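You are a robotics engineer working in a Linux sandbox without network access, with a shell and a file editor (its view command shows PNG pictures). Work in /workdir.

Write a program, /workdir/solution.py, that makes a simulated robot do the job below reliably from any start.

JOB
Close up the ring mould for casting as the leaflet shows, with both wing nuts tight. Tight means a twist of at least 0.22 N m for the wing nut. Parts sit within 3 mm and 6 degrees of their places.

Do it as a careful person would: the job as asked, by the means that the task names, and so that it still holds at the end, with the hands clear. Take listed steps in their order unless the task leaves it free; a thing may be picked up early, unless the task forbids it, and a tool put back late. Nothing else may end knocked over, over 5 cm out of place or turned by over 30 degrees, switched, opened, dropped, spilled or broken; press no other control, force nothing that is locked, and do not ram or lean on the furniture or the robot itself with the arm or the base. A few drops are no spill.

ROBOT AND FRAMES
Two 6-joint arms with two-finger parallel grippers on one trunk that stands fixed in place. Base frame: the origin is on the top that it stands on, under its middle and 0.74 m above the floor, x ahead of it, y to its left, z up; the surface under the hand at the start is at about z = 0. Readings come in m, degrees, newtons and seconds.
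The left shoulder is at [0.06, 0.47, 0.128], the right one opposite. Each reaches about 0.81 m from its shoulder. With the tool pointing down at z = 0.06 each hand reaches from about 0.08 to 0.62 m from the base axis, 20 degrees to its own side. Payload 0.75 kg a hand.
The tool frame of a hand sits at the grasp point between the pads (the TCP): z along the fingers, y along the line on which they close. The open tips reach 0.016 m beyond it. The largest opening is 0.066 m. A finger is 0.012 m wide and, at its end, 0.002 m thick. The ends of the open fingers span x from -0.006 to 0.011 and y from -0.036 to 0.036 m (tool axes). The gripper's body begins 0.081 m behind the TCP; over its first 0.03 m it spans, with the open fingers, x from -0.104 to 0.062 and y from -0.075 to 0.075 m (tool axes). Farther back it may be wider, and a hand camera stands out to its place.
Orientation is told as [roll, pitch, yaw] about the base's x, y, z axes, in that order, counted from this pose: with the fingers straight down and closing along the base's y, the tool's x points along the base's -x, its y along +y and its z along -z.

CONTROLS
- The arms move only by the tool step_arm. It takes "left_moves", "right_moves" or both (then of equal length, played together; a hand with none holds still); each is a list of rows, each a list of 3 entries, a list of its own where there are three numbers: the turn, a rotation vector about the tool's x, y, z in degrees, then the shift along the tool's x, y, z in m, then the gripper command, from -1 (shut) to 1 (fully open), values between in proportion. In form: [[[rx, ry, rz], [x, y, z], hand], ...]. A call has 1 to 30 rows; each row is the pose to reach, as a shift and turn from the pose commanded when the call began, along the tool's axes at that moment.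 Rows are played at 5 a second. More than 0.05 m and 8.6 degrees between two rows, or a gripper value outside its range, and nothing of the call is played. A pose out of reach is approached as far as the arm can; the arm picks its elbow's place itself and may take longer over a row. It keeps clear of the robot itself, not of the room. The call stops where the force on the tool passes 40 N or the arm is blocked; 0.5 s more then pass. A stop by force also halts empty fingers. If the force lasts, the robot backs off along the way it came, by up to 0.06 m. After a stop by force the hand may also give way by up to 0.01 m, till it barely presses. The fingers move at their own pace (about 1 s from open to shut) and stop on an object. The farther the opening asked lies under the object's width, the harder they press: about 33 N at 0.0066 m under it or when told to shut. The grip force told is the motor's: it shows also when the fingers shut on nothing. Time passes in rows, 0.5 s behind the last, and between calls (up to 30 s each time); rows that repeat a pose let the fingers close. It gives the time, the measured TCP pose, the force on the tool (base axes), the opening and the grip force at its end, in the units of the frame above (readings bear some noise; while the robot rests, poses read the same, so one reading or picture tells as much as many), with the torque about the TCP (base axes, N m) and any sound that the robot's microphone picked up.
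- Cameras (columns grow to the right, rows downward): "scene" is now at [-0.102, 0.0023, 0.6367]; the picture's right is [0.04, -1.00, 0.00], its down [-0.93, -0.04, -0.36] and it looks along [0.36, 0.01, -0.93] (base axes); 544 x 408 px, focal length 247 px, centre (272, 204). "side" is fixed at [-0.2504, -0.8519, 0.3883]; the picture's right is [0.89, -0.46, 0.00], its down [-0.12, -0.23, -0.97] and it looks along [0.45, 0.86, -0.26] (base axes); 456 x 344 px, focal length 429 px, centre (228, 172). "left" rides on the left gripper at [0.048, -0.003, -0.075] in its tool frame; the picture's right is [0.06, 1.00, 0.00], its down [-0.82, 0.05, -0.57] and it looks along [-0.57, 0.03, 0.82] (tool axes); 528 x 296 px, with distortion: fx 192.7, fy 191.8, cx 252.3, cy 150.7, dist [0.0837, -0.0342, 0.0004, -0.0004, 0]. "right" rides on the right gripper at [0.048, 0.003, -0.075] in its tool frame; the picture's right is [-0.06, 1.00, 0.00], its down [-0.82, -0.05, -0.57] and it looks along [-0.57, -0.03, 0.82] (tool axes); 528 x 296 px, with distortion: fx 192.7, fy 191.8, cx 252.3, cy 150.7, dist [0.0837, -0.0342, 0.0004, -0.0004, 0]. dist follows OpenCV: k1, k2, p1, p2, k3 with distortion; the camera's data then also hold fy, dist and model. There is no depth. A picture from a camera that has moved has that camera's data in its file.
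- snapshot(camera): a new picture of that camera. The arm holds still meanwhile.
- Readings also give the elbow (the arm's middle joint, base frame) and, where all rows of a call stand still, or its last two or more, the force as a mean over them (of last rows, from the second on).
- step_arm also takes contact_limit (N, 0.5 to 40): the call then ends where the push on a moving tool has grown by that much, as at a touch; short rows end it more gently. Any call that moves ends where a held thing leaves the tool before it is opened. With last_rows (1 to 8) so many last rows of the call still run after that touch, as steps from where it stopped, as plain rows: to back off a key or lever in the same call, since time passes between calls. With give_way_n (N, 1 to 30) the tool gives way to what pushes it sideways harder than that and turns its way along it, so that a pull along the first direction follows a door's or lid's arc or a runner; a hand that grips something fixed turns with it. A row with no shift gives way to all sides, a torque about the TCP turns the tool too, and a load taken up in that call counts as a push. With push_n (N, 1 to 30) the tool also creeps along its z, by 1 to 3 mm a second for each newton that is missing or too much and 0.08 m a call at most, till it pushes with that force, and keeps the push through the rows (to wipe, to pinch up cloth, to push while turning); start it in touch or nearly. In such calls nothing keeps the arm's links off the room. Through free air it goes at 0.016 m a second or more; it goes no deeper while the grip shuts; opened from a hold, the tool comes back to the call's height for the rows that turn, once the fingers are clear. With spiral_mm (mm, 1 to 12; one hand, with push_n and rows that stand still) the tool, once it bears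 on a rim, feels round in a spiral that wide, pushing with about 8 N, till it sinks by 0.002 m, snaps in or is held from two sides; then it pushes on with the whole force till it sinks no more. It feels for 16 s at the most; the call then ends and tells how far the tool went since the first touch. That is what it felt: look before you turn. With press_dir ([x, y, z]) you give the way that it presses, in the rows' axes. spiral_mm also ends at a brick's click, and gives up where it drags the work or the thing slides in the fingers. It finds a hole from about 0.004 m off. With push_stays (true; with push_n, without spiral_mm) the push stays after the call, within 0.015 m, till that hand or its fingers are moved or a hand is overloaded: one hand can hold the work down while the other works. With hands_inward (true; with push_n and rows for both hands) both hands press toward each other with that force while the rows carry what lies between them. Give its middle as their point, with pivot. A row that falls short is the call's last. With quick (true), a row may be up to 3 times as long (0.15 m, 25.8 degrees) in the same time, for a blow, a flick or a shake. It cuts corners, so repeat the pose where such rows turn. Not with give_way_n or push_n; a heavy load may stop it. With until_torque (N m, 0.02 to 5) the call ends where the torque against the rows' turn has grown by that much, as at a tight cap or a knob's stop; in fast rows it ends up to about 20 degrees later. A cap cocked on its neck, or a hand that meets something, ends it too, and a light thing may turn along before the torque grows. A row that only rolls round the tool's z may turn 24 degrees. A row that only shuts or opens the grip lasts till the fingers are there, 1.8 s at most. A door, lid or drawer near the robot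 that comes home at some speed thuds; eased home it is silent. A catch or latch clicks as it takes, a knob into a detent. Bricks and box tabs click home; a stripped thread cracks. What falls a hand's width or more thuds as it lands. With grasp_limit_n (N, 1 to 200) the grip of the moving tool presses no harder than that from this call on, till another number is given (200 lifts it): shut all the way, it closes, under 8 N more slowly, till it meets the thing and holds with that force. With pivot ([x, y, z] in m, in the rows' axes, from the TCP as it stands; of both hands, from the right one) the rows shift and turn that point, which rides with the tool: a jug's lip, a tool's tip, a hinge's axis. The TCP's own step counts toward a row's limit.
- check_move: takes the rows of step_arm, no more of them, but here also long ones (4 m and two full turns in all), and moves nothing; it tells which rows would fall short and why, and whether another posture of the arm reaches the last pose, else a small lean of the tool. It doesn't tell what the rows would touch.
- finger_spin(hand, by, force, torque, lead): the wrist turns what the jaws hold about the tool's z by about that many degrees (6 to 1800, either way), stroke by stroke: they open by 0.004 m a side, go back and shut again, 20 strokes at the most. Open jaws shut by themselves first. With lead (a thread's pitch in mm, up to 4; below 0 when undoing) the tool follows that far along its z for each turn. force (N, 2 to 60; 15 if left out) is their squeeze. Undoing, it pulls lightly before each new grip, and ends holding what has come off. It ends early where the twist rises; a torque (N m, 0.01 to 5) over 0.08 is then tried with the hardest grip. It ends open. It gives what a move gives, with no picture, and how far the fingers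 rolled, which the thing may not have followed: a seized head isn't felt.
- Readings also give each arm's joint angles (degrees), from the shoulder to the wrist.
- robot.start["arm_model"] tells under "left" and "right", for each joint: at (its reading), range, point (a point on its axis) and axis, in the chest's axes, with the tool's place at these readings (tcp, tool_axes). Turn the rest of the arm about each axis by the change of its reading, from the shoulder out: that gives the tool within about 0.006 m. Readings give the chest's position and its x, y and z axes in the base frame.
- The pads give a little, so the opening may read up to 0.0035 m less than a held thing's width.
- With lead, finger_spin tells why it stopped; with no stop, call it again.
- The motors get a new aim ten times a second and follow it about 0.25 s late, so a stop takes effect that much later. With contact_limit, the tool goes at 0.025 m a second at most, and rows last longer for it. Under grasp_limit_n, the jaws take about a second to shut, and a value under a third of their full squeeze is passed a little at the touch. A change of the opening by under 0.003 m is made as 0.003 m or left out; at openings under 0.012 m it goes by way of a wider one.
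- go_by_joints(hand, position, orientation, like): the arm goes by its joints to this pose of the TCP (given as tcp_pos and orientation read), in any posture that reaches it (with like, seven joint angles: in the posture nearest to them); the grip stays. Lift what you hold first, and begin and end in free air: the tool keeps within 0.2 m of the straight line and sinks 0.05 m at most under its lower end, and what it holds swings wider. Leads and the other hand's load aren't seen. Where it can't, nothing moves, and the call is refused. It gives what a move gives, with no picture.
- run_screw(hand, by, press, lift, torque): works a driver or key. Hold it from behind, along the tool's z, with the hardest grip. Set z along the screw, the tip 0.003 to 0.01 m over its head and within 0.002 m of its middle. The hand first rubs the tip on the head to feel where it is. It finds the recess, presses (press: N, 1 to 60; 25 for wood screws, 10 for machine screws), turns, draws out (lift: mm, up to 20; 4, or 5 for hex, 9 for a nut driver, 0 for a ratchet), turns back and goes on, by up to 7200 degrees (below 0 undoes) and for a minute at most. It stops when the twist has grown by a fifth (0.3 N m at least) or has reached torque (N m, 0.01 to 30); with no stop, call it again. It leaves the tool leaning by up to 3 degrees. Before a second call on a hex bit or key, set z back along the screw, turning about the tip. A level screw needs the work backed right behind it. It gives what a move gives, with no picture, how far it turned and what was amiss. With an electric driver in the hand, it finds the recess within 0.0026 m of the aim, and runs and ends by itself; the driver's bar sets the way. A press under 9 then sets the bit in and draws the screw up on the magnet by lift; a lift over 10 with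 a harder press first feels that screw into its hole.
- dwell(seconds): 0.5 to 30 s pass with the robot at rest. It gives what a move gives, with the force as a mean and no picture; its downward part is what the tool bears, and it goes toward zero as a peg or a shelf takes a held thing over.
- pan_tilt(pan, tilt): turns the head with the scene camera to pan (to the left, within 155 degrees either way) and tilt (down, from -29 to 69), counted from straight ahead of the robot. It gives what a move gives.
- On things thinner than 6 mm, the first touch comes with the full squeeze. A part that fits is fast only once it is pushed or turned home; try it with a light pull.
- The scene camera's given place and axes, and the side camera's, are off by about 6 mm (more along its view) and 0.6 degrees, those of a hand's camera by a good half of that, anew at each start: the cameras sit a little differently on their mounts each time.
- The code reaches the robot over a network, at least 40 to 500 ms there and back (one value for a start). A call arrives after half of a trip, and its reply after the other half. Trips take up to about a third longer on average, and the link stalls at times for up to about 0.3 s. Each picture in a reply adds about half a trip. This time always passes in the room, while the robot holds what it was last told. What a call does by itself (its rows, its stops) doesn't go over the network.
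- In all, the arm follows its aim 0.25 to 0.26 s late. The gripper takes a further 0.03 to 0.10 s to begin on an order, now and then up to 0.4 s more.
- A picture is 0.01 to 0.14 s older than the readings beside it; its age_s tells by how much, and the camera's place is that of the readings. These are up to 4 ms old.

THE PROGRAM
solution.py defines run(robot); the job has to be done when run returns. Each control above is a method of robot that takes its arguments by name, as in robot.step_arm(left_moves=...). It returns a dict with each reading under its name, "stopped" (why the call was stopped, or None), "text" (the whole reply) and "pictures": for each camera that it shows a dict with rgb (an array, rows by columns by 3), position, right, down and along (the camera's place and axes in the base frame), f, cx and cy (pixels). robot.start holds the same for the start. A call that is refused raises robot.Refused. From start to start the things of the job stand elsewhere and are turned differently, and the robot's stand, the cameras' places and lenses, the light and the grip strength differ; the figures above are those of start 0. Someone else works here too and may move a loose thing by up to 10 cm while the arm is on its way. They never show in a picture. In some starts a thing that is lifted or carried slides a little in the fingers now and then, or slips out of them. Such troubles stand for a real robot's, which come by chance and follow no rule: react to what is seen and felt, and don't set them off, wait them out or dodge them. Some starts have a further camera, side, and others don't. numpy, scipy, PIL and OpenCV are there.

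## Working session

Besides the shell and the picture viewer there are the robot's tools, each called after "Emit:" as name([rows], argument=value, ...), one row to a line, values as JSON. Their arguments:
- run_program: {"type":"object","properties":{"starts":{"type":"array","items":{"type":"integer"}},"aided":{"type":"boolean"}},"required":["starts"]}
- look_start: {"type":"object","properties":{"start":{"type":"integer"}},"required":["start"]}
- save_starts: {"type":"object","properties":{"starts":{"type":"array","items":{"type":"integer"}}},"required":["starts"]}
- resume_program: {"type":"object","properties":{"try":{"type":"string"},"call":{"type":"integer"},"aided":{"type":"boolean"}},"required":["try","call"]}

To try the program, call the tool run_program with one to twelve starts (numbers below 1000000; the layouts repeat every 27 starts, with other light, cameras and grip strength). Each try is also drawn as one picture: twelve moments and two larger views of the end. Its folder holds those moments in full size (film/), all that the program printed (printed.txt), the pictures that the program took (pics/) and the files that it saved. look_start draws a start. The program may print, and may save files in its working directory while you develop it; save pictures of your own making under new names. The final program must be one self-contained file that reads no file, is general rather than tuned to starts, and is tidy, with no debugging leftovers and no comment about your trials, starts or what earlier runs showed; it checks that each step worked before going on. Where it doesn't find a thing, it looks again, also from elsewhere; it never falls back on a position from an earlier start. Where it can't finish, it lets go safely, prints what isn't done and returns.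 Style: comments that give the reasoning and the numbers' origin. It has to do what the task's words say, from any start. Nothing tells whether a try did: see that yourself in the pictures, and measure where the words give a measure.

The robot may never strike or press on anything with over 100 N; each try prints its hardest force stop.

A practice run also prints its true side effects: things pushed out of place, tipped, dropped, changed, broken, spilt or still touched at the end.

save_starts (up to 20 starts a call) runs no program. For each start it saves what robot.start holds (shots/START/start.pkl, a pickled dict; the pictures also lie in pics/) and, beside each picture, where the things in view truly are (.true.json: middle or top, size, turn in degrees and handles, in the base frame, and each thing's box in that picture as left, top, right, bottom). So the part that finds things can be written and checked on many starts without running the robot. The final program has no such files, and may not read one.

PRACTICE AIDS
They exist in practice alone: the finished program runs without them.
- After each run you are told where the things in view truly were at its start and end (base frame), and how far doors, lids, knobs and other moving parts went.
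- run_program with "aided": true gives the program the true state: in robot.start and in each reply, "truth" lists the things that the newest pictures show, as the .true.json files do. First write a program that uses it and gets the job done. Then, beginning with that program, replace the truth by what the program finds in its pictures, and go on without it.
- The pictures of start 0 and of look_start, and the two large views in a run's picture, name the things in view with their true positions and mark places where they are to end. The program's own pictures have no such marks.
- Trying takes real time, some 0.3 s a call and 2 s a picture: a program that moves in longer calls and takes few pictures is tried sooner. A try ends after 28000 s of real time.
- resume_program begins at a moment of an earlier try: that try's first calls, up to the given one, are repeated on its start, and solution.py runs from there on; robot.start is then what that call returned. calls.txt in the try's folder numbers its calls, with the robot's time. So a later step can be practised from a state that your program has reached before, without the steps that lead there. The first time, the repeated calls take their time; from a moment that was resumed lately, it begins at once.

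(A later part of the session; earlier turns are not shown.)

```bash
cd /workdir && cat src/45_hand* src/50_arm* src/55_room*
```

```text
# ---------------------------------------------------------------- the hand and its camera

WIDEST = 66 * MM
# From the tool to its camera, as the data sheet gives it: place, the picture's right, and its view.
MOUNTS = {"left": from_twist([-0.49015, -0.46196, 1.45945, 0.048, -0.00288, -0.0751]),
          "right": from_twist([-0.46916, -0.49799, 1.57445, 0.048, 0.00288, -0.0751])}
MOUNT_LEEWAY = leeway(0.25, 0.25, 2, 5)  # the cameras sit so far off, most of it along the view

# Corners of the finger at +y in the tool's frame (mm, y counted from half the opening), triangulated
# from the hand's pictures: its inner face from root to tip, then its back from tip to root.
FINGER = np.array([[-26.3, 6.8, -53.3], [-1.7, 0.1, 16.0], [5.8, 0.1, 16.0], [8.0, 1.1, 17.3], [20.2, 27.2, -43.4]])
KNUCKLE = np.array([[8.4, 6.5, -41.9], [19.4, 8.05, -53.7]])
TIP = 16 * MM  # how far the finger tips reach beyond the TCP
PAD_X = 2 * MM  # the middle of the tips' width


def both_fingers(points, opening):
    return [(points * MM + Y * opening / 2) * [1, side, 1] for side in (1, -1)]


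def finger_edges(opening):
    edges = []
    for (root, near, far, tip, back), knuckle in zip(both_fingers(FINGER, opening), both_fingers(KNUCKLE, opening)):
        edges += [line(far, near, 4, 0.25), line(near, root, 30, 0.04), line(tip, tip + 0.9 * (back - tip), 24, 0.04),
                  line(*knuckle, 8, 0.1)]
    return np.vstack(edges)


def finger_mask(view, mount, opening):
    """The pixels of a hand's picture that its own fingers cover."""
    mask = np.zeros((view.height, view.width), np.uint8)
    for corners, side in zip(both_fingers(FINGER, opening), (1, -1)):
        outline = view.project(carry(inverse(mount), corners))
        far = outline[-1] + (600 * side, -40)  # the finger's carriage fills the picture's lower corner
        cv2.fillPoly(mask, [np.round([*outline, far, (far[0], 900), (outline[0, 0], 900)]).astype(np.int32)], 1)
    return cv2.dilate(mask, np.ones((5, 5))).astype(np.float32)


def fit_mount(view, side):
    """Where the camera truly sits, from its picture of the wide open fingers: pose, covariance and the fit's share."""
    edges, mount = finger_edges(WIDEST), MOUNTS[side]
    # The tool is fitted in the frame of the camera, so that the camera's leeway has to be carried over.
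    across = adjoint(mount)
    covariance = across @ MOUNT_LEEWAY @ across.T
    trials = trials_near(inverse(mount), 2.5 * covariance, 3000)
    fit = locate(view, np.eye(4), Shape([], [edges]), inverse(mount), covariance, trials)
    back = adjoint(fit.frame)
    return inverse(fit.frame), back @ np.linalg.inv(fit.information / 4 + np.linalg.inv(covariance)) @ back.T, fit.share


# ---------------------------------------------------------------- one arm

SIGHTING_NOISE = leeway(0.12, 0.12, 0.25, 0.25)  # what is left between a calibrated arm and its pictures


class Arm:
    """An arm that learns where it truly is from its pictures of the mould.

    Its poses are true poses in the frame in which the mould was first seen. Its `angles` are those
    that the motors read. Its `flaws` are what lies between the two: an offset for each joint, a
    twist of the arm's foot and a twist of the camera on its mount.
    """

    def __init__(self, robot, side):
        self.robot, self.side = robot, side
        self.chain = Chain(robot.start["arm_model"][side], robot.start["chest position"])
        self.mount, mount_doubt, _ = fit_mount(View(robot.start["pictures"][side]), side)
        self.flaws = np.zeros(18)
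        # The spread of the joints' zeros as calibration shows it; the foot's takes in the scene camera's error.
        self.first_doubt = block_diag(np.diag(np.radians([1.2, 0.7, 0.7, 2.5, 2.5, 2.5]) ** 2),
                                      leeway(0.35, 1.0, 6, 1.5), mount_doubt)
        self.doubt = self.first_doubt
        self.sightings = []
        self.opening = WIDEST
        self.lag = np.zeros((6, 2))  # for each joint, how much more it sags and sticks than `trail` supposes
        self.lag_doubt = np.tile(np.diag(np.radians([0.2, 0.1]) ** 2), (6, 1, 1))
        self.note(robot.start)
        self.aim = self.chain.tool(self.angles - self.trail(self.angles, 0))

    # ---- where it is

    def note(self, reply):
        self.reply = reply
        roll, pitch, yaw = self.reads("orientation")
        self.angles = self.chain.solve(hand_pose(self.reads("tcp_pos"), yaw, pitch, roll))

    def reads(self, name):
        return np.array(self.reply[f"{self.side}_{name}"])

    def foot(self):
        return pose(self.chain.shoulder) @ from_twist(self.flaws[6:12])

    def links(self, angles):
        base = self.foot() @ pose(-self.chain.shoulder)
        return [base @ link for link in self.chain.links(angles + self.flaws[:6])]

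    @property
    def tool(self):
        return self.links(self.angles)[-1]

    @property
    def lens(self):
        """From the tool to the camera."""
        return self.mount @ from_twist(self.flaws[12:])

    def solve(self, tools):
        return self.chain.solve(pose(self.chain.shoulder) @ inverse(self.foot()) @ tools) - self.flaws[:6]

    def slopes(self, angles, frame):
        """How the camera's twist, told in this frame, follows from the flaws."""
        *links, tool = self.links(angles)
        back = inverse(frame)
        joints = [adjoint(back @ link)[:, :3] @ axis for link, axis in zip(links, Chain.AXES)]
        return np.c_[np.transpose(joints), adjoint(back @ self.foot()), adjoint(back @ tool @ self.lens)]

    def doubt_at(self, view, frame):
        """How far from its place a thing may seem to be in this picture, as the covariance of its twist."""
        slopes = self.slopes(view.angles, frame)
        return slopes @ self.doubt @ slopes.T + SIGHTING_NOISE

    def look(self):
        view = View(self.robot.snapshot(camera=self.side)["pictures"][self.side])
        view.angles = self.chain.solve(view.camera @ inverse(MOUNTS[self.side]))
        view.camera = self.links(view.angles)[-1] @ self.lens
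        view.blind = finger_mask(view, self.lens, float(self.reads("grip_width")))
        return view

    def learn(self, view, mould, fit):
        """Takes in that the mould, which is at `mould`, seemed to be at `fit`, and corrects the view's camera."""
        noise = np.linalg.inv(fit.information / 4 + 1e-3 * np.eye(6)) + SIGHTING_NOISE
        self.sightings.append((view.angles, inverse(view.camera) @ fit.frame, np.linalg.inv(noise)))
        for _ in range(3):
            information = np.linalg.inv(self.first_doubt)
            pull = information @ self.flaws
            for angles, seen, weight in self.sightings:
                miss = to_twist(inverse(mould) @ self.links(angles)[-1] @ self.lens @ seen)
                slopes = self.slopes(angles, mould)
                information += slopes.T @ weight @ slopes
                pull += slopes.T @ weight @ miss
            self.doubt = np.linalg.inv(information)
            self.flaws -= self.doubt @ pull
        view.camera = self.links(view.angles)[-1] @ self.lens

    # ---- how it moves

    def trail(self, angles, sense):
        """By how much the joints rest beyond their command after turning in this sense (-1 to 1).

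        Measured on slow ramps: the shoulder's sag and friction grow with the reach.
        """
        reach = self.chain.upper * np.cos(angles[1]) + self.chain.fore * np.cos(angles[1] + angles[2])
        sag = np.radians([0, 2.4 * reach, 0.4, 0, 0, 0]) + self.lag[:, 0]
        friction = np.radians([0.15, 0.22 + 1.1 * reach, 0.3, 0.15, 0.15, 0.2]) + self.lag[:, 1]
        return sag - friction * sense

    def way(self, start, end, stride):
        """Joint angles from start to end, the TCP evenly round the shoulder, outward and upward."""
        ends = np.array([self.chain.tool(start)[:3, 3], self.chain.tool(end)[:3, 3]]) - self.chain.shoulder
        polar = np.c_[np.hypot(*ends[:, :2].T), np.arctan2(ends[:, 1], ends[:, 0]), ends[:, 2]]
        count = int(max(norm(ends[1] - ends[0]), 0.28 * np.abs(end - start).max()) / stride) + 1
        parts = np.arange(1, count + 1)[:, None] / count
        tools = np.array([self.chain.tool(angles) for angles in start + (end - start) * parts])
        radius, azimuth, height = (polar[0] + (polar[1] - polar[0]) * parts).T
        tools[:, :3, 3] = np.c_[radius * np.cos(azimuth), radius * np.sin(azimuth), height] + self.chain.shoulder
        return self.chain.solve(tools)

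    def command(self, aims, **options):
        """Plays commanded poses as rows. Returns why the robot stopped early, or None."""
        fine, last = [], self.aim
        for aim in aims:
            gap = gap_between(last, aim)
            count = int(max(norm(gap[3:]) / 0.048, np.degrees(norm(gap[:3])) / 8.4)) + 1  # a row's limits
            fine += [nudged(last, gap * k / count) for k in range(1, count + 1)]
            last = aim
        # Twenty rows turn by less than half a turn, so that their rotation vectors don't wrap.
        for chunk in np.array_split(fine, (len(fine) + 19) // 20):
            twists = [to_twist(inverse(self.aim) @ aim) for aim in chunk]
            grip = 2 * self.opening / WIDEST - 1
            rows = [[np.degrees(twist[:3]).tolist(), twist[3:].tolist(), grip] for twist in twists]
            self.note(self.robot.step_arm(**{f"{self.side}_moves": rows}, **options))
            self.aim = chunk[-1]
            if self.reply["stopped"]:
                self.aim = self.chain.tool(self.angles - self.trail(self.angles, 0))
                return self.reply["stopped"]
        return None

    def follow(self, path, rest=2, free=True, **options):
        """Moves along these joint angles, with the command ahead by what the joints will trail."""
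        senses = np.tanh(np.diff([self.angles, *path], axis=0) / np.radians(0.04))
        aims = [self.chain.tool(angles - self.trail(angles, sense)) for angles, sense in zip(path, senses)]
        travel = np.abs(path[-1] - self.angles)
        stopped = self.command(aims + aims[-1:] * rest, **options)
        if free and not stopped and not options:
            self.learn_lag(self.angles - path[-1], senses[-1], travel)
        return stopped

    def learn_lag(self, misses, senses, travel):
        """A Kalman filter for each joint's sag and friction; the sag is known less well after a long way."""
        for joint in np.flatnonzero((np.abs(senses) > 0.7) & (np.abs(misses) < np.radians(1))):
            doubt, slope = self.lag_doubt[joint], np.array([1, -senses[joint]])
            doubt += np.diag([np.radians(0.05) ** 2 + (0.01 * min(travel[joint], 0.3)) ** 2, np.radians(0.03) ** 2])
            gain = doubt @ slope / (slope @ doubt @ slope + np.radians(0.1) ** 2)
            self.lag[joint] += gain * misses[joint]
            doubt -= np.outer(gain, slope @ doubt)

    def move(self, tool, stride=0.03, **options):
        return self.follow(self.way(self.angles, self.solve(tool), stride), **options)

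    def set_opening(self, opening, **options):
        self.opening = opening
        self.command([self.aim] * 3, **options)
        return float(self.reads("grip_width"))

    def take_aim(self):
        """Makes the commanded pose known again after a call that moved it by itself."""
        aim = self.chain.tool(self.angles - self.trail(self.angles, 0))
        orientation = Rotation.from_matrix(aim[:3, :3] @ FINGERS_DOWN).as_euler("xyz", degrees=True)
        self.note(self.robot.go_by_joints(hand=self.side, position=aim[:3, 3].tolist(), orientation=orientation.tolist(),
                                          like=self.reads("joint angles").tolist()))
        self.aim = aim


# ---------------------------------------------------------------- room to move

# The robot's own fixed parts, measured from the hands' pictures: the head's post, and the arms' feet.
POST = [rod(0, 0, 50, 0, 40), block(0, 0, 74, 74, 40, 53), rod(0, 0, 33, 53, 102),
        rod(0, 0, 18, 0, 450).moved(shift(-0.003, 0, 0.1) @ turn(Y, -20))]
FEET = [solid for y in (470, -470) for solid in (rod(60, y, 102, 0, 12), rod(60, y, 72, 0, 150), block(-60, y, 100, 104, 0, 70))]

# The hand behind the fingers, in the tool's frame: rail, small camera, motor, big camera housing, wrist.
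HAND_BODY = [block(-1, 0, 52, 156, -106, -62), block(42, 0, 36, 22, -92, -70), block(-8, 0, 62, 52, -140, -106),
             block(-80, 0, 70, 52, -148, -100), block(0, 0, 64, 64, -230, -140)]


def arm_solids(arm, with_hand):
    """The upper arm and the forearm as they stand now, and if asked for the hand."""
    _, shoulder, elbow, _, wrist, _, tool = arm.links(arm.angles)
    solids = [limb(shoulder[:3, 3], elbow[:3, 3], 0.05), limb(elbow[:3, 3], wrist[:3, 3], 0.05)]
    if with_hand:
        solids += [solid.moved(tool) for solid in HAND_BODY + [block(-2, 0, 50, 130, -62, 17)]]
    return solids


BODY_SKIN = skin(HAND_BODY, 0.02)


def hand_points(opening):
    """Points on the hand, in the tool's frame. Each finger is a wedge that grows from its tip to its root."""
    points = []
    for back in (0, 3, 6, 10, 14, 19, 25, 32, 40, 50, 62, 74):
        grown = min(back, 62)
        for x in np.linspace(-2 - 0.36 * grown, 7 + 0.22 * grown, 3 + grown // 20):
            points += [(x, y, 16 - back) for y in (0.1 * grown, 1.5 + 0.43 * grown)]
    return np.vstack([*both_fingers(np.array(points), opening), BODY_SKIN])


def clearance(tools, points, solids, enough=0.03):
    """For each tool pose, how near the points that ride with it come to the solids."""
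    clouds = points @ tools[:, :3, :3].transpose(0, 2, 1) + tools[:, None, :3, 3]
    low, high = clouds.min(1), clouds.max(1)
    gaps = np.full(len(tools), enough)
    for solid in solids:
        middle, reach = solid.frame[:3, 3], np.abs(solid.frame[:3, :3]) @ solid.half + enough
        near = ((low < middle + reach) & (high > middle - reach)).all(1)
        if near.any():
            gaps[near] = np.minimum(gaps[near], solid.distance(clouds[near]).min(1))
    return gaps


def lowest(tools, points):
    """For each tool pose, the height of the lowest point."""
    return (tools[:, 2, :3] @ points.T).min(1) + tools[:, 2, 3]


def route(arm, goal, points, solids):
    """Joint angles that lead through free air to the goal, or None.

    The direct way comes first; then ways that draw the hand up and toward its shoulder at either end.
    """
    def drawn_in(tool, inward, up):
        out = (tool[:3, 3] - arm.chain.shoulder) * [1, 1, 0]
        return shift(*(up * Z - out / norm(out) * min(inward, max(norm(out) - 0.25, 0)))) @ tool

    start = arm.tool
    ends = np.array([start, goal])
    # 15 mm cover what the joints trail on the way; an end that has less sets the measure.
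    wanted = min(0.015, clearance(ends, points, solids).min() - 2 * MM, lowest(ends, points).min() - 2 * MM)
    detours = [(0, 0), (0, 0.025), (0.03, 0.05), (0.09, 0.03), (0.09, 0.08), (0.18, 0.08), (0.28, 0.12)]
    for leave, arrive in sorted(itertools.product(detours, repeat=2), key=np.sum):
        stops = [drawn_in(tool, *detour) for tool, detour in ((start, leave), (goal, arrive)) if any(detour)]
        knots = [arm.angles, *arm.solve(np.array(stops + [goal]))]
        if arm.chain.room(np.array(knots[1:])).min() < 1:
            continue
        path = np.vstack([arm.way(a, b, 0.012) for a, b in zip(knots, knots[1:])])
        tools = np.array([arm.links(angles)[-1] for angles in path])
        if (arm.chain.room(path).min() > min(1, arm.chain.room(arm.angles) - 1)
                and min(clearance(tools, points, solids).min(), lowest(tools, points).min()) > wanted):
            return np.vstack([arm.way(a, b, 0.03) for a, b in zip(knots, knots[1:])])
    return None


def comfort(arm, tools, backs, opening, solids):
    """How good each tool pose is to work at, with the way to it from a pose farther back; -inf if it won't do."""
    points = hand_points(opening)
    # The fingers' tips may just touch the table; the hand's body has to stay well off it.
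    usable = (lowest(tools, points) > -0.8 * MM) & (lowest(tools, BODY_SKIN) > 8 * MM)
    room = np.minimum(arm.chain.room(arm.solve(tools)), arm.chain.room(arm.solve(backs)))
    usable &= room > 4
    marks = np.full(len(tools), -np.inf)
    if usable.any():
        tools, backs = tools[usable], backs[usable]
        stages = [tools * (1 - part) + backs * part for part in (0, 0.3, 0.65, 1)]
        gap = np.min([clearance(stage, points, solids) for stage in stages], 0) / MM
        body_gap = np.min([clearance(stage, BODY_SKIN, solids) for stage in stages[::3]], 0) / MM
        marks[usable] = np.where((gap > 1) & (body_gap > 4), -12 / np.maximum(gap, 1) - 40 / np.maximum(body_gap, 1)
                                 - 15 / np.minimum(room[usable], 30), -np.inf)
    return marks
```

```bash
cd /workdir && cat src/60_finding* src/70_bench*
```

```text
# ---------------------------------------------------------------- finding things on the mat

AREA = np.array([[-0.1, -0.58], [0.62, 0.6]])  # the part of the table in front of the robot


def cover(view, solids, grow):
    """The pixels that these solids cover when they are grown by so much."""
    mask = np.zeros((view.height, view.width), np.uint8)
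    for solid in solids:
        grown = Solid(inverse(view.camera) @ solid.frame, solid.half + grow, solid.is_round)
        points = skin([grown], max(grown.half.min() / 2, grown.half.max() / 8))
        pixels = view.project(points[points[:, 2] > 0.02])
        if len(pixels):
            cv2.fillConvexPoly(mask, cv2.convexHull(np.round(pixels).astype(np.int32)), 1)
    return mask > 0


class Colours:
    """A picture sorted into green mat and bare things, these into dark, light and warm (brass, wood).

    `fine` is the distance at which its camera shows the parts well enough to tell them apart.
    """

    def __init__(self, view, hiders, fine=0.25):
        self.view, self.fine = view, fine
        self.hidden = cover(view, hiders, 4 * MM) | (view.blind > 0.5)
        red, green, blue = cv2.GaussianBlur(view.rgb, (0, 0), 0.6).transpose(2, 0, 1)
        greenness = (green - red) / (green + red + 10)  # about 0.2 on the mat, in shadow too, and 0 on metal
        is_mat = cv2.erode(((greenness > 0.12) & (green > 50) & ~self.hidden).astype(np.uint8), np.ones((3, 3))) > 0
        mat, bright = (np.median(greenness[is_mat]), np.median(green[is_mat])) if is_mat.sum() > 500 else (0.2, 130)
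        light = np.clip((red / bright - 0.68) / 0.15, 0, 1)  # black steel has 0.6 at most, bright steel 0.9 at least
        warm = np.clip(((red - blue) / (red + blue + 10) - 0.14) / 0.08, 0, 1)
        # Brass that mirrors the mat is a dark olive.
        self.bare = np.clip(1.6 - 2.2 * greenness / mat, 0, 1) * (1 - warm * (1 - light))
        glare = np.clip((red - 235) / 15, 0, 1)  # it takes the colour out of brass
        self.tones = {"dark": self.bare * (1 - light), "light": self.bare * light * (1 - warm),
                      "warm": self.bare * light * np.maximum(warm, glare), "any": self.bare}
        # What stands on the table is seen against the mat, not against wall or floor.
        table = np.zeros(is_mat.shape, np.uint8)
        if is_mat.any():
            cv2.fillConvexPoly(table, cv2.convexHull(cv2.findNonZero(is_mat.astype(np.uint8))), 1)
        self.hidden |= table == 0
        self.hidden[[0, -1]] = self.hidden[:, [0, -1]] = True

    def likeness(self, tone, face, surround, spots):
        """For each spot, how well the face has this tone and its surround the mat's, and what share of it is in view."""
        frames = inverse(self.view.camera) @ spots
        places = []
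        for points in (face, surround):
            pixels = self.view.project(points @ frames[:, :3, :3].transpose(0, 2, 1) + frames[:, None, :3, 3])
            pixels = np.clip(np.round(pixels), 0, [self.view.width - 1, self.view.height - 1]).astype(int)
            places.append((pixels[..., 1], pixels[..., 0]))
        (inner, outer), image = places, self.tones[tone]
        share = 1 - self.hidden[inner].mean(1)
        # A known neighbour may stand in the surround, but not one of the same tone: the face might be its rim.
        amiss = np.where(self.hidden[outer], image[outer], self.bare[outer]).mean(1)
        return (image[inner] * ~self.hidden[inner]).mean(1) / np.maximum(share, 0.3) - 1.3 * amiss, share

    def judge(self, thing, others=()):
        """The thing as it fits this picture best near its place, and the weight of this picture's word on it."""
        rest, spot, eye = thing.rest, thing.spot, self.view.camera[:3, 3]
        distance = norm(thing.middle - eye)
        if distance > 1.7 * self.fine or not self.view.shows(self.view.pixels(carry(spot, rest.face))).any():
            return thing, 0.0
        face, surround = carry(spot, rest.face), carry(spot, rest.surround)
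        behind = eye + (surround - eye) * (eye[2] / (eye[2] - surround[:, 2:]))
        free, clear = np.ones(len(face), bool), np.ones(len(surround), bool)
        for solid in solids_of(others):
            free &= ~solid.hides(face, eye, 2 * MM)
        for solid in solids_of([thing, *others]):
            clear &= ~solid.hides(behind, eye, 0.3 * MM)
        if free.mean() < 0.6 or clear.mean() < 0.2:
            return thing, 0.0
        # Right under the hand, bright steel mirrors the dark hand; but from so near, the shape tells enough.
        tone = "any" if thing.kind.tone == "light" and distance < 0.17 else thing.kind.tone
        probes = tone, rest.face[free], rest.surround[clear]
        share = self.likeness(*probes, spot[None])[1][0] * free.mean()
        for scale in (1.2, 0.5):
            trials = trials_near(spot, leeway(0, 4 * scale * (len(rest.yaws) > 1), scale * rest.step / MM, 0), 100)
            marks, shares = self.likeness(*probes, trials)
            best = np.argsort(-marks - 0.5 * shares)[:4]
            spot = nudged(spot, np.mean([gap_between(spot, trial) for trial in trials[best]], 0))
        weight = min((self.fine / distance) ** 3, 3) * np.clip((min(share, shares[best[0]]) - 0.6) / 0.35, 0, 1) ** 2
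        # The edges tell the rests apart, which may be much alike in colour.
        frame = spot @ rest.frame
        edges = thing.kind.shape.seen_from(carry(inverse(frame), eye))
        sharpness = self.view.rate([inverse(self.view.camera) @ frame], edges, 1)[0]
        return Thing(thing.kind, frame, rest, max(marks[best[0]], 0) * (0.85 + 0.6 * sharpness)), weight

    def guesses(self, kind):
        """Things of this kind that the picture seems to show."""
        pixels = np.argwhere((self.tones[kind.tone] > 0.5) & ~self.hidden)[:, ::-1]
        for rest in kind.rests:
            seeds = self.view.on_level(pixels, rest.face[0, 2])
            seeds = seeds[((seeds[:, :2] > AREA[0]) & (seeds[:, :2] < AREA[1])).all(1)
                          & (norm(seeds - self.view.camera[:3, 3], axis=1) < 1.5 * self.fine)]
            seeds = np.unique(np.round(seeds[:, :2] / rest.step), axis=0) * rest.step
            spots = np.tile([turn(Z, yaw) @ shift(*-rest.face[0, :2]) for yaw in rest.yaws], (len(seeds), 1, 1))
            spots[:, :2, 3] += np.repeat(seeds, len(rest.yaws), 0)
            for probes, least in ((6, 0.0), (20, 0.1), (90, 0.2)):  # a few probes rule out most poses
                marks, shares = self.likeness(kind.tone, rest.face[:probes], rest.surround[:probes], spots)
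                likely = (marks > least) & (shares > 0.65)
                spots, marks = spots[likely], (marks + 0.5 * shares)[likely]
            for _ in range(kind.count + 3):
                if not len(spots):
                    break
                best = spots[marks.argmax()]
                thing, weight = self.judge(Thing(kind, best @ rest.frame, rest))
                if weight > 0.05 and thing.mark > 0.5:
                    yield thing
                apart = norm(spots[:, :2, 3] - best[:2, 3], axis=1) > rest.size / 3
                spots, marks = spots[apart], marks[apart]


def weighed(thing, pictures, others, mark, weight):
    """The thing as all the pictures have it, counting in an earlier opinion of this mark and weight."""
    others = [other for other in others if not other.overlaps(thing)]
    seen = [(Thing(thing.kind, thing.frame, thing.rest, mark), weight)] + [colours.judge(thing, others) for colours in pictures]
    marks, weights = np.transpose([(one.mark, weight) for one, weight in seen])
    step = np.average([gap_between(thing.spot, one.spot) for one, _ in seen], 0, (weights * marks) ** 2 + 1e-9)
    return Thing(thing.kind, nudged(thing.spot, step) @ thing.rest.frame, thing.rest, np.average(marks, 0, weights))


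def distinct(guesses):
    """The guesses that are worth keeping: of those that are much the same, the best."""
    kept = []
    for thing in sorted(guesses, key=lambda thing: -thing.mark):
        if thing.mark > 0.4 and not any(other.rest is thing.rest and norm(other.middle - thing.middle) < 5 * MM
                                        for other in kept):
            kept.append(thing)
    return kept


def best_of(things, wanted):
    """The surest things that can all be there, up to the wanted number of each kind."""
    chosen = []
    # Standing upright is the more likely, and a corner of a large thing may pass for a small one.
    for thing in sorted(things, key=lambda t: -t.mark - 0.04 * (t.rest is t.kind.rests[0]) - (t.rest.size > 0.1)):
        if (thing.mark > 0.58 and sum(other.kind is thing.kind for other in chosen) < wanted[thing.kind]
                and not any(thing.overlaps(other) for other in chosen)):
            chosen.append(thing)
    return chosen


def close_fit(view, thing, covariance, hiders=()):
    """The thing's pose from its edges; the covariance is that of the twist of its spot on the table."""
    shape = thing.kind.shape.moved(thing.rest.frame)
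    fit = locate(view, view.camera, shape, thing.spot, covariance, trials_near(thing.spot, covariance, 600), hiders=hiders)
    return fit._replace(frame=fit.frame @ thing.rest.frame)


# ---------------------------------------------------------------- the bench


class Hitch(Exception):
    """Something didn't work as planned."""


GROUND = lattice(np.arange(-0.08, 0.5, 0.025), np.arange(-0.55, 0.58, 0.025), [0.015])  # where a part may lie
POST_FOOT = Shape(POST, [circle(0, 0, z, 50, 40) for z in (0, 40)])
SURE = 0.7  # the mark of a part that needs no second look


def shown_ground(view, camera, hiders):
    """How well (0 to 0.9) the view's lens would show a part at each place of GROUND from this pose."""
    points = carry(inverse(camera), GROUND)
    worth = np.clip((0.42 - norm(points, axis=1)) / 0.14, 0, 0.9) * (points[:, 2] > 0.05)
    for step in (X, Y, -X, -Y):
        worth *= view.shows(view.project(points + 0.018 * step))
    shown = np.flatnonzero(worth)
    for solid in hiders:
        worth[shown[solid.hides(GROUND[shown], camera[:3, 3], 5 * MM)]] = 0
    return worth


def near(place, reach):
    """For each place of GROUND a weight that falls off with the distance from this place."""
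    return np.exp(-0.5 * (norm(GROUND[:, :2] - place[:2], axis=1) / reach) ** 2)


class Bench:
    """What is known of the table, and the moves and looks that keep it known. One arm works at a time."""

    def __init__(self, robot):
        self.robot = robot
        self.arms = [Arm(robot, side) for side in ("right", "left")]
        self.mould = None
        self.others, self.loose, self.fitted = [], [], []
        self.held = None  # a thing whose pose is in the frame of the working tool
        self.pictures, self.guesses, self.earlier = [], [], []
        self.vantages = []

    # ---- moving

    def fixtures(self):
        lower_half = [] if self.mould is None else LOWER_HALF.moved(self.mould).solids
        return POST + FEET + lower_half + solids_of(self.others + self.fitted)

    def obstacles(self, but=None):
        return self.fixtures() + solids_of([thing for thing in self.loose if thing is not but])

    def travel(self, arm, goal, load=None):
        points = hand_points(max(arm.opening, float(arm.reads("grip_width"))))
        if load:
            points = np.vstack([points, carry(load.frame, load.kind.skin)])
        path = route(arm, goal, points, self.obstacles())
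        if path is None:
            raise Hitch(f"the {arm.side} arm has no free way")
        if arm.follow(path):
            arm.take_aim()
            raise Hitch(f"the {arm.side} arm was stopped on its way")
        # The robot shortens a row that it finds too tight, and counts the next call from there.
        if norm(arm.tool[:3, 3] - goal[:3, 3]) > 6 * MM:
            arm.take_aim()
            arm.move(goal)

    def park(self, arm):
        goal = hand_pose(arm.chain.shoulder * [1, 1, 0] + [0.2, 0, 0.25])
        if norm(arm.tool[:3, 3] - goal[:3, 3]) > 0.03:
            self.travel(arm, goal)

    def go(self, arm, goal):
        for other in self.arms:
            if other is not arm:
                self.park(other)
        self.travel(arm, goal, self.held)

    # ---- getting ready

    def get_ready(self):
        for arm in self.arms:
            # Nothing is known of the table yet, so the hand is drawn toward its shoulder before it swings.
            arm.take_aim()
            foot = arm.chain.shoulder * [1, 1, 0]
            out = arm.tool[:3, 3] * [1, 1, 0] - foot
            arm.move(hand_pose(foot + 0.22 * out / norm(out) + 0.25 * Z, np.degrees(np.arctan2(out[1], out[0]))), rest=0)
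            self.park(arm)
        if not any(self.overview(pan) for pan in (0, 20, -20)):
            raise Hitch("the mould's lower half wasn't found")
        for arm in self.arms:
            self.calibrate(arm)

    def overview(self, pan):
        """Finds the lower half and the other large things in a picture from the head."""
        self.robot.pan_tilt(pan=pan, tilt=69)
        view = View(self.robot.snapshot(camera="scene")["pictures"]["scene"])
        # The camera's given pose is off by a centimetre on the table; the foot of its own post shows by how much.
        trials = [shift(x, y) for x, y in lattice(around(0.03, 0.002), around(0.03, 0.002))]
        post = locate(view, view.camera, POST_FOOT, np.eye(4), leeway(0.01, 0.01, 10, 0.1), trials, spread=1)
        if post.share > 0.45:
            view.camera = inverse(post.frame) @ view.camera
        # The lower half is bolted down square to the robot, where both arms reach it.
        ahead = shift(0.18, 0, MOULD_TOP)
        trials = [shift(x, y) @ ahead @ turn(Z, yaw) for x, y, yaw in lattice(*[around(0.1, 0.004)] * 2, around(3, 3))]
        fit = locate(view, view.camera, LOWER_HALF, ahead, leeway(0.01, 2, 50, 0.1), trials, spread=1)
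        if fit.share < 0.4:
            return False
        self.mould, self.others = fit.frame, []
        colours = Colours(view, self.fixtures() + [s for arm in self.arms for s in arm_solids(arm, True)], fine=1.0)
        kinds = OTHERS + [UPPER_HALF]
        things = best_of([thing for kind in kinds for thing in colours.guesses(kind)], {kind: kind.count for kind in kinds})
        for thing in things:
            thing.frame = close_fit(view, thing, leeway(0.01, 3, 8, 0.1)).frame
        self.others = [thing for thing in things if thing.kind in OTHERS]
        self.loose = self.earlier = [thing for thing in things if thing.kind in PARTS]
        return True

    def calibrate(self, arm):
        """Lets the arm see the mould from postures that tell its joints' errors apart."""
        side, views = np.sign(arm.chain.shoulder[1]), []
        for x, y, z, yaw, pitch in ((40, 200, 120, -90, -15), (40, 30, 130, -20, 10), (20, 0, 100, 70, 0), (0, 50, 80, -90, 0),
                                    (0, 100, 110, -45, 0), (30, -20, 100, 20, -10)):
            if len(arm.sightings) < 4:
                self.go(arm, hand_pose(self.mould[:3, 3] + np.array([x, y * side, z]) * MM, yaw * side, pitch))
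                views.append(self.sight_mould(arm))
        if len(arm.sightings) < 3:
            raise Hitch(f"the {arm.side} hand's camera doesn't make out the mould")
        for view in views:
            view.camera = arm.links(view.angles)[-1] @ arm.lens
            self.take_in(arm, view)
        tools = np.array([hand_pose((x, y, 0.17), yaw)
                          for x, y, yaw in lattice(np.arange(0, 0.37, 0.06), around(0.54, 0.06), range(0, 360, 45))])
        solids = self.fixtures()
        usable = comfort(arm, tools, tools, WIDEST, solids) > -2.6
        usable &= norm(tools[:, :2, 3] - arm.chain.shoulder[:2], axis=1) > 0.18
        self.vantages += [(arm, tool, shown_ground(views[0], tool @ arm.lens, solids)) for tool in tools[usable]]

    # ---- looking

    def sight_mould(self, arm):
        """Takes a picture, and corrects the arm's idea of its place by where the mould shows in it."""
        view = arm.look()
        halves = sum((thing.kind.shape for thing in self.fitted if thing.kind is UPPER_HALF), LOWER_HALF)
        hiders = solids_of([thing for thing in self.fitted if thing.kind is not UPPER_HALF])
        if self.held:
            hiders += [solid.moved(arm.tool) for solid in self.held.solids]
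        doubt, is_new = arm.doubt_at(view, self.mould), len(arm.sightings) < 2
        trials = trials_near(self.mould, 2 * doubt, 5000 if is_new else 500)
        fit = locate(view, view.camera, halves, self.mould, doubt, trials, spread=3 if is_new else 2, hiders=hiders)
        if fit.share > 0.5:
            arm.learn(view, self.mould, fit)
        return view

    def wanted(self):
        """How many of each part ought to lie on the table."""
        return {kind: kind.count - sum(thing.kind is kind for thing in self.fitted) for kind in PARTS}

    def look_afresh(self):
        """Forgets the pictures, since things may have been moved. What they showed still counts a little."""
        self.pictures, self.guesses, self.earlier = [], [], self.loose

    def take_in(self, arm, view):
        """Brings the list of loose parts up to date with a hand's picture."""
        robot = [solid for other in self.arms for solid in arm_solids(other, other is not arm)]
        colours, wanted = Colours(view, self.fixtures() + robot), self.wanted()
        self.pictures.append(colours)
        fresh = [thing for kind in PARTS if wanted[kind] for thing in colours.guesses(kind)]
        self.guesses = distinct([weighed(thing, self.pictures, self.loose, 0.3, 0.25) for thing in self.guesses + fresh])
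        known = [weighed(thing, self.pictures, self.loose, thing.mark, 0.5) for thing in self.earlier]
        self.loose = best_of(self.guesses + known, wanted)

    def survey(self, place):
        """Looks over the table till all the parts are accounted for, first of all round this place."""
        need = 0.05 + near(place, 0.15)
        for colours in self.pictures:
            need *= 1 - 0.7 * shown_ground(colours.view, colours.view.camera, self.fixtures())
        for _ in range(16):
            if sum(thing.mark > SURE for thing in self.loose) == sum(self.wanted().values()):
                return
            unsure = sum(near(thing.middle, 0.02) for thing in self.loose if thing.mark <= SURE)
            # A vantage near a hand counts a little more, which saves ways.
            arm, tool, worth = max(self.vantages, key=lambda v: v[2] @ (need * (1 + 10 * unsure))
                                   / (1 + norm(v[1][:3, 3] - v[0].tool[:3, 3])))
            need *= 1 - worth
            arm.opening = WIDEST
            self.go(arm, tool)
            self.take_in(arm, arm.look())
```

```bash
cd /workdir && cat src/80_job* && cat build.py dev/rec.py dev/hooks.py dev/m1.py dev/tools.py
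```

```text
# ---------------------------------------------------------------- the job


class Seat(NamedTuple):
    frame: np.ndarray  # of the part when it is home
    depth: float  # how far above that it meets the seat's rim


class Plan(NamedTuple):
    mark: float
    arm: Arm
    grip: Grip
    opening: float
    thing: Thing
    like: np.ndarray  # which of the thing's like poses the grip is counted in
    seat: Seat


# The leaflet's order. For each part: its places on the mould, and the heights of its foot above the
# lower half's top face at the seat's rim and when it is home (mm).
STEPS = [(PIN, DOWEL_HOLES, 0, -12), (CORE, POCKETS, -2.7, -12), (UPPER_HALF, [(0, 0)], 24.5, 0),
         (BUSH, [(0, 0)], 34, 21), (WASHER, STUDS, 24.5, 13), (NUT, STUDS, 24.5, 18)]

BACK = shift(z=-45 * MM)  # from a grip to where the hand looks at it; the tips then clear the tallest part
HOVER = 15 * MM  # a carried part halts so far above its seat's rim


class Job(Bench):
    """Takes the parts to their seats."""

    def __init__(self, robot):
        super().__init__(robot)
        self.last_place = np.zeros(3)

    def open_seats(self, kind, places, rim, home):
        seats = [Seat(self.mould @ shift(x * MM, y * MM, home * MM), (rim - home) * MM) for x, y in places]
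        return [seat for seat in seats if not any(thing.kind is kind and norm(thing.frame[:3, 3] - seat.frame[:3, 3]) < 0.01
                                                  for thing in self.fitted)]

    def do(self, step):
        """One step of the leaflet. After a hitch the part is looked for and tried anew."""
        kind, hitches = step[0], 0
        while self.open_seats(*step):
            try:
                self.survey(self.last_place)
                things = [thing for thing in self.loose if thing.kind is kind]
                if not things:
                    raise Hitch(f"no {kind.name} was found")
                plan = self.plan(things, self.open_seats(*step))
                if plan is None:
                    raise Hitch(f"no hand can take a {kind.name} to its seat")
                self.pick(plan)
                self.put(plan)
            except Hitch:
                hitches += 1
                if hitches > 7 or self.held:
                    raise

    # ---- planning

    def plan(self, things, seats):
        """The arm, the grip, the thing and the seat that leave the most room, or None."""
        kind, best = things[0].kind, None
        spun = [seat._replace(frame=seat.frame @ spin) for seat in seats for spin in kind.spins]
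        homes, lifts = np.array([seat.frame for seat in spun]), np.array([shift(z=seat.depth + HOVER) for seat in spun])
        for grip, arm in itertools.product(kind.grips, self.arms):
            if best and best.mark > -4.5 - grip.cost:  # no pair of poses is more comfortable than that
                break
            tools = shift(z=2 * MM) @ homes @ grip.tool
            puts = comfort(arm, tools, lifts @ tools, grip.width + 8 * MM, self.obstacles())
            if puts.max() == -np.inf:
                continue
            for thing, (play, cost) in itertools.product(things, ((14 * MM, 0), (8 * MM, 2))):
                tools = thing.frame @ kind.likes @ grip.tool
                picks = comfort(arm, tools, tools @ BACK, grip.width + play, self.obstacles(thing))
                mark = picks.max() + puts.max() - grip.cost - cost
                if mark > (best.mark if best else -np.inf):
                    best = Plan(mark, arm, grip, grip.width + play, thing, kind.likes[picks.argmax()], spun[puts.argmax()])
        return best

    # ---- picking up

    def find_again(self, arm, thing):
        """The thing as a close picture shows it, which also shows whether its neighbours are still the same."""
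        view = arm.look()
        self.look_afresh()
        self.take_in(arm, view)
        again = [other for other in self.loose if other.rest is thing.rest and norm(other.middle - thing.middle) < 0.01]
        if again:
            doubt = leeway(0.05, 4 if len(thing.rest.yaws) > 1 else 0.01, 3, 0.3) + arm.doubt_at(view, thing.spot)
            hiders = self.obstacles(again[0])
            fit = close_fit(view, again[0], doubt, hiders)
            if fit.share > 0.4:
                # Of the poses that look the same, the one that the plan was made for.
                again[0].frame = min(fit.frame @ thing.kind.likes, key=lambda f: norm(gap_between(thing.frame, f)[:3]))
                return again[0]
            self.loose.remove(again[0])
        raise Hitch(f"the {thing.kind.name} isn't where it was")

    def pick(self, plan):
        arm, kind = plan.arm, plan.thing.kind
        self.last_place = plan.thing.middle
        arm.opening = plan.opening
        self.go(arm, plan.thing.frame @ plan.like @ plan.grip.tool @ BACK)
        thing = self.find_again(arm, plan.thing)
        tool = thing.frame @ plan.like @ plan.grip.tool
        if comfort(arm, tool[None], tool[None] @ BACK, plan.opening, self.obstacles(thing))[0] == -np.inf:
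            raise Hitch(f"there is no room for the fingers at the {kind.name}")
        for back in (30, 16, 6, 0):
            arm.move(tool @ shift(z=-back * MM), 0.006, rest=1)
        width = arm.set_opening(0)
        self.loose.remove(thing)
        self.look_afresh()
        # The pads give, so that the opening reads up to 3.5 mm less than the part's width.
        if not -4 * MM < width - plan.grip.width < 2 * MM:
            arm.set_opening(plan.opening)
            arm.move(tool @ BACK, 0.01)
            raise Hitch(f"the fingers missed the {kind.name}")
        # The fingers have pushed the part to their middle.
        hold = inverse(arm.tool) @ thing.frame @ plan.like
        hold[1, 3] -= carry(hold @ plan.grip.tool, PAD[:3, 3])[1]
        self.held = Thing(kind, hold)
        self.first_look = arm.look()
        arm.move(shift(z=0.04) @ arm.tool, 0.01)
        self.check_hold(arm)

    def check_hold(self, arm):
        if arm.reads("grip_width") < 3 * MM:
            kind, self.held, self.last_place = self.held.kind, None, arm.tool[:3, 3]
            raise Hitch(f"the {kind.name} slipped out of the fingers")

    def measure_hold(self, arm, view):
        """Corrects the held part's pose in the hand. Between the pads it can only slide and pivot."""
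        kind, hold = self.held.kind, self.held.frame
        across = adjoint(inverse(hold) @ PAD)
        fits = []
        for pivot, slide, count in ((1.5, 0.7, 200), (15, 4, 4000)):
            doubt = across @ np.diag(np.r_[np.radians([0.7, pivot, 0.7]), np.array([slide, 0.3, slide]) * MM] ** 2) @ across.T
            fits.append(locate(view, arm.lens, kind.shape, hold, doubt, trials_near(hold, doubt, count)))
        tight, wide = fits
        if kind is not PIN:
            self.held.frame = tight.frame

    # ---- putting down

    def above(self, seat, height):
        """The tool's pose that has the held part so high above its seat."""
        return shift(z=height) @ seat.frame @ inverse(self.held.frame)

    def offset(self, arm, seat):
        """From the seat to the held part's foot."""
        return (arm.tool @ self.held.frame)[:3, 3] - seat.frame[:3, 3]

    def line_up(self, arm, seat):
        """Brings the part down to just above the rim. The joints trail the same in steps of the same way."""
        for _ in range(4):
            for height in (9, 5, 2):
                arm.move(self.above(seat, seat.depth + height * MM), 0.004, rest=1)
            if norm(self.offset(arm, seat)[:2]) < 0.6 * MM:
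                return
            arm.move(self.above(seat, seat.depth + HOVER), 0.004, rest=1)

    def lower(self, arm, seat):
        """Lets the part sink in small steps, and tells whether it got home.

        The arm is a spring of about 2 N a mm, and parts slide in the fingers from 10 N on: so the
        command never gets more than 4 mm ahead.
        """
        height = seat.depth + 2 * MM
        while height > -1.5 * MM:
            height = max(height - 2.5 * MM, -1.5 * MM)
            arm.move(self.above(seat, height), 0.002, rest=1, free=False)
            if self.offset(arm, seat)[2] - height > 3 * MM:
                break
        return self.offset(arm, seat)[2] < 2.5 * MM

    def put(self, plan):
        arm, seat, kind = plan.arm, plan.seat, plan.thing.kind
        self.go(arm, self.above(seat, seat.depth + HOVER))
        for _ in range(5):
            self.check_hold(arm)
            self.measure_hold(arm, self.sight_mould(arm))
            self.line_up(arm, seat)
            if self.lower(arm, seat):
                break
            arm.move(self.above(seat, seat.depth + HOVER), 0.004, free=False)
        else:
            raise Hitch(f"the {kind.name} doesn't go into its seat")
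        arm.move(arm.tool, rest=1, free=False)
        arm.set_opening(plan.grip.width + 8 * MM)
        self.held = None
        arm.move(arm.tool @ BACK, 0.008)
        self.check_seat(arm, kind, seat)

    def check_seat(self, arm, kind, seat):
        self.fitted.append(Thing(kind, seat.frame))
        view = self.sight_mould(arm)
        doubt = leeway(1, 1, 0.5, 3)
        hiders = [solid for solid in self.fixtures()[:-len(kind.shape.solids)]]
        return locate(view, view.camera, kind.shape, seat.frame, doubt, trials_near(seat.frame, doubt, 300), hiders=hiders)
import glob,sys
src=''.join(open(f).read() for f in sorted(glob.glob('/workdir/src/*.py')))
open('/workdir/dev/lib.py','w').write(src)
if len(sys.argv)>1:
    open('/workdir/solution.py','w').write(src+''.join('\n\n'+open('/workdir/dev/'+f+'.py').read() for f in sys.argv[1:] if f!='final'))
import pickle,time,traceback,os
np.set_printoptions(precision=2,suppress=True,linewidth=170)
KINDS={'dowel pin':PIN,'slot core':CORE,'upper mould half':UPPER_HALF,'pouring bush':BUSH,'thick washer':WASHER,'wing nut':NUT}
class Rec:
    """dev: records calls and replies"""
    def __init__(s,robot): s.r=robot;s.start=robot.start;s.Refused=robot.Refused;s.L=[];s.truth=robot.start.get('truth');s.n=0;s.t=0
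    def __getattr__(s,n):
        def f(**k):
            try: r=getattr(s.r,n)(**k)
            except s.Refused as e: s.L.append((n,k,str(e)));log('REFUSED',n,e);raise
            s.n+=1;s.t=r.get('t',s.t);s.L.append((n,k,{a:b for a,b in r.items() if a!='pictures'}));s.truth=r.get('truth',s.truth)
            if r.get('stopped'): log('STOPPED',n,r['stopped'])
            for key in r:
                if 'sound' in key or 'heard' in key: log('SOUND',key,r[key])
            return r
        return f
    def save(s): pickle.dump((dict(s.start),s.L),open('log.pkl','wb'))
LOG=open('log.txt','w');ROBOT=None
def log(*a): print(*a,file=LOG,flush=True)
def dm(t): return np.r_[np.degrees(t[:3]),t[3:]*1e3]
def err(arm,goal): return dm(gap_between(goal,arm.tool))
import gzip
KEEP=open('keep.pkl','wb')
def keep(tag,*a): pickle.dump((tag,)+tuple(slim(x) for x in a),KEEP);KEEP.flush()
def slim(x):
    if isinstance(x,View): return x.__dict__|{'_evidence':{},'rgb':x.rgb.astype(np.uint8),'blind':np.packbits(x.blind>0.5)}
    return x
def W(job):
    m=job.mould[:3,3];return pose([min((0.146,0.196),key=lambda x:abs(x-m[0])),min((-.05,0,.05),key=lambda x:abs(x-m[1])),MOULD_TOP])@inverse(job.mould)
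def tr(job,kind,frame):
    """truth of the nearest such thing: offset of its middle from my estimate (mm), tilt"""
    c=carry(W(job)@frame,Z*kind.height/2)
    T=[t for t in ROBOT.truth or [] if KINDS.get(t['name']) is kind]
    if not T: return 'T-'
    t=min(T,key=lambda t:norm(np.array(t['centre'])-c))
    return 'T%s tilt %s yaw %s'%(np.round((np.array(t['centre'])-c)*1e3,1),t['tilt'],t['yaw'])
def plain(t): return None if t is None else (t.kind.name,t.frame,t.kind.rests.index(t.rest),t.mark)
def unplain(p):
    if p is None: return None
    k={k.name:k for k in PARTS+OTHERS}[p[0]];return Thing(k,p[1],k.rests[p[2]],p[3])
def state(job):
    return dict(n=ROBOT.n,start=dict(job.robot.start),mould=job.mould,held=plain(job.held),last=job.last_place,
        lists={k:[plain(t) for t in getattr(job,k)] for k in('others','loose','fitted')},
        arms=[{k:(v.copy() if isinstance(v,np.ndarray) else list(v) if isinstance(v,list) else v) for k,v in a.__dict__.items() if k not in('robot','chain','reply')}|{'reply':{k:v for k,v in a.reply.items() if k!='pictures'}} for a in job.arms],
        vantages=[(job.arms.index(a),t,w.astype(np.float16)) for a,t,w in job.vantages])
def checkpoint(job,tag=''):
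    log('CHECKPOINT',ROBOT.n,'t',ROBOT.t,tag);os.makedirs('cp',exist_ok=True);pickle.dump(state(job),open('cp/%d.pkl'%ROBOT.n,'wb'))
def restore(robot,path):
    S=pickle.load(open(path,'rb'));robot.start=S['start'];robot.n=S['n'];job=Job(robot);job.mould=S['mould'];job.held=unplain(S['held']);job.last_place=S['last']
    for k,v in S['lists'].items(): setattr(job,k,[unplain(p) for p in v])
    for a,d in zip(job.arms,S['arms']): a.__dict__.update(d)
    job.vantages=[(job.arms[i],t,w.astype(float)) for i,t,w in S['vantages']];job.look_afresh()
    return job
def hook(cls,name,before=None,after=None):
    f=getattr(cls,name)
    def g(*a,**k):
        b=before(*a,**k) if before else None
        try: r=f(*a,**k)
        except Hitch as e:
            if not getattr(e,'told',0): log('HITCH in',name,':',e,'t',ROBOT.t,'call',ROBOT.n);e.told=1
            raise
        if after: after(r,b,*a,**k)
        return r
    setattr(cls,name,g)
def run(robot):
    global ROBOT
    r=ROBOT=Rec(robot);t0=time.time()
    try: main(r)
    except Exception: log(traceback.format_exc());print(traceback.format_exc()[-400:])
    finally:
        import resource;log('END t',r.t,'calls',r.n,'real',round(time.time()-t0),'cpu',round(time.process_time()),'MB',resource.getrusage(resource.RUSAGE_SELF).ru_maxrss//1024)
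        r.save()
LAST={}
_locate=locate
def locate(view,camera,shape,prior,*a,**k):
    f=_locate(view,camera,shape,prior,*a,**k);LAST.update(view=view,fit=f,prior=prior,camera=camera.copy());LAST['all']=LAST.get('all',[])[-3:]+[f];return f
def short(t): return '%s%s(%.0f,%.0f)%.2f'%(t.kind.name.split()[-1][:4],'' if t.rest is t.kind.rests[0] else 'L',*t.middle[:2]*1e3,t.mark)
def fitlog(): f=LAST['fit'];return '%s sh %.2f mk %.2f'%(dm(gap_between(LAST['prior'],f.frame)),f.share,f.mark)
hook(Bench,'overview',after=lambda r,b,j,pan:log('overview',r,j.mould is not None and (j.mould[:3,3]*1e3,heading(j.mould)),[short(t) for t in j.others+j.loose]))
def a_sight(r,b,j,arm): log('  sight',arm.side,fitlog());keep('mould',r,LAST['camera'],LAST['fit'].frame,[plain(t) for t in j.fitted],plain(j.held),arm.lens,ROBOT.truth,j.mould)
hook(Bench,'sight_mould',after=a_sight)
def a_take(r,b,j,arm,view):
    log('  take_in',arm.side,arm.tool[:3,3],'%d/%d'%(len(j.loose),sum(j.wanted().values())),'%.1fs'%(time.process_time()-b),[short(t) for t in j.loose if t.mark<=SURE or (ROBOT.truth and 0)])
    keep('take',view,[plain(t) for t in j.loose],[plain(t) for t in j.fitted+j.others],ROBOT.truth,j.mould,[(s.frame,s.half,s.is_round) for o in j.arms for s in arm_solids(o,o is not arm)])
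hook(Bench,'take_in',lambda *a:time.process_time(),a_take)
hook(Bench,'travel')
hook(Bench,'survey',lambda j,*a:ROBOT.n,lambda r,b,j,*a:(b!=ROBOT.n and log('surveyed',[short(t) for t in j.loose]),j.held or checkpoint(j)))
def a_plan(r,b,j,things,seats,*a,**k):
    log('PLAN',things[0].kind.name,r and '%s %.1f cost %.1f open %.0f %s -> %s'%(r.arm.side,r.mark,r.grip.cost,r.opening*1e3,short(r.thing),r.seat.frame[:3,3]*1e3),'%.1fs'%(time.process_time()-b))
hook(Job,'plan',lambda *a,**k:time.process_time(),a_plan)
def a_again(r,b,j,arm,thing): log('  again',fitlog(),'from plan',dm(gap_between(thing.frame,r.frame)),tr(j,r.kind,r.frame))
hook(Job,'find_again',after=a_again)
hook(Job,'pick',after=lambda r,b,j,p:log('  picked',p.arm.reads('grip_width'),p.arm.reads('gripper_force'),'hold',dm(gap_between(inverse(p.grip.tool),j.held.frame))))
hook(Job,'check_hold')
def a_hold(r,b,j,arm,view,*a):
    log('  hold',dm(gap_between(b,j.held.frame)),['%s %.2f %.2f'%(dm(gap_between(b,f.frame))[[1,3,5]],f.share,f.mark) for f in LAST['all']],arm.reads('grip_width'),tr(j,j.held.kind,arm.tool@j.held.frame))
    keep('held',view,arm.lens,plain(j.held),b,arm.tool,ROBOT.truth,j.mould,getattr(j,'first_look',None))
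hook(Job,'measure_hold',lambda j,*a:(LAST.update(all=[]),j.held.frame.copy())[1],a_hold)
hook(Job,'line_up',lambda *a:ROBOT.n,lambda r,b,j,arm,seat:log('  lined',ROBOT.n-b,j.offset(arm,seat)*1e3-[0,0,seat.depth*1e3]))
hook(Job,'lower',after=lambda r,b,j,arm,seat,*a:log('  lowered' if r else '  BLOCKED',j.offset(arm,seat)*1e3,arm.reads('contact_force')))
hook(Job,'put')
hook(Job,'check_seat',after=lambda r,b,j,arm,kind,seat:(log('  seat',fitlog(),tr(j,kind,seat.frame),'t',ROBOT.t),keep('seat',LAST['view'],kind.name,seat.frame,LAST['fit'].frame,ROBOT.truth,j.mould)))
hook(Job,'do')
def main(robot):
    job=Job(robot);job.get_ready();job.last_place=job.mould[:3,3]
    for step in STEPS[:5]: job.do(step)
    checkpoint(job,'before nuts')
import os,sys,pickle,glob;os.chdir('/workdir');sys.path[:0]=['/workdir','/workdir/dev']
from lib import *
from mont import mont
np.set_printoptions(precision=2,suppress=True,linewidth=170)
def show(v,items,box=None,size=400,gamma=0.7,text=None):
    if box is None:
        uv=np.vstack([i[0] for i in items]);c=(uv.min(0)+uv.max(0))/2;r=max((uv.max(0)-uv.min(0)).max()/2+8,16);box=(c[0]-r,c[1]-r,2*r,2*r)
    if box=='all': box=(0,0,v.width,v.height)
    S=size/box[2];im=(255*(v.rgb[...,::-1]/255.)**gamma).astype(np.uint8)
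    im=cv2.warpAffine(im,np.array([[S,0,-S*box[0]],[0,S,-S*box[1]]],float),(size,int(round(box[3]*S))),flags=cv2.INTER_CUBIC)
    for uv,col in items:
        for u in (uv-box[:2])*S:
            if np.all(abs(u)<3000): cv2.circle(im,(int(u[0]*8),int(u[1]*8)),9,col,-1,cv2.LINE_AA,3)
    if text: cv2.putText(im,str(text),(3,14),0,0.45,(0,255,255),1)
    return im
def over(v,shape,frame,col=(0,0,255),camera=None):
    camera=v.camera if camera is None else camera
    e=shape.seen_from(carry(inverse(frame),camera[:3,3]));return v.project(carry(inverse(camera)@frame,e[:,:3])),col
def unview(d):
    b=d['blind'];b=b if b.ndim==2 else np.unpackbits(b)[:d['height']*d['width']].reshape(d['height'],d['width'])
    v=View.__new__(View);v.__dict__.update(d|{'rgb':d['rgb'].astype(np.float32),'blind':b.astype(np.float32),'_evidence':{}});return v
def kept(run,tags=None):
    f=open(glob.glob('runs/%03d_*/keep.pkl'%run)[0] if isinstance(run,int) else run+'/keep.pkl','rb')
    while True:
        try: o=pickle.load(f)
        except Exception: return
        for k in (o if isinstance(o,list) else [o]):
            if tags is None or k[0] in tags: yield tuple(unview(x) if isinstance(x,dict) and 'rgb' in x else x for x in k)
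def crop(v,p,r=45,size=300,gamma=0.7,items=(),text=None):
    c=v.pixels(np.array(p,float));return show(v,list(items),(c[0]-r,c[1]-r,2*r,2*r),size,gamma,text)
KN={k.name:k for k in PARTS+OTHERS}
KINDS={'dowel pin':PIN,'slot core':CORE,'upper mould half':UPPER_HALF,'pouring bush':BUSH,'thick washer':WASHER,'wing nut':NUT}
def unplain(p): return None if p is None else Thing(KN[p[0]],p[1],KN[p[0]].rests[p[2]],p[3])
def Wof(M):
    m=M[:3,3];return pose([min((0.146,0.196),key=lambda x:abs(x-m[0])),min((-.05,0,.05),key=lambda x:abs(x-m[1])),MOULD_TOP])@inverse(M)
def dm(t): return np.r_[np.degrees(t[:3]),t[3:]*1e3]
def upright(T,M):
    "true upright things on the table, in the run's frame"
    out=[]
    for t in T:
        k=KINDS.get(t['name'])
        if k and t['tilt']<3 and t['foot_top_z'][0]<0.002: out.append(Thing(k,inverse(Wof(M))@shift(*t['centre'][:2])@turn(Z,t['yaw']-(90 if k in(CORE,UPPER_HALF) else 0))))
    return out
```

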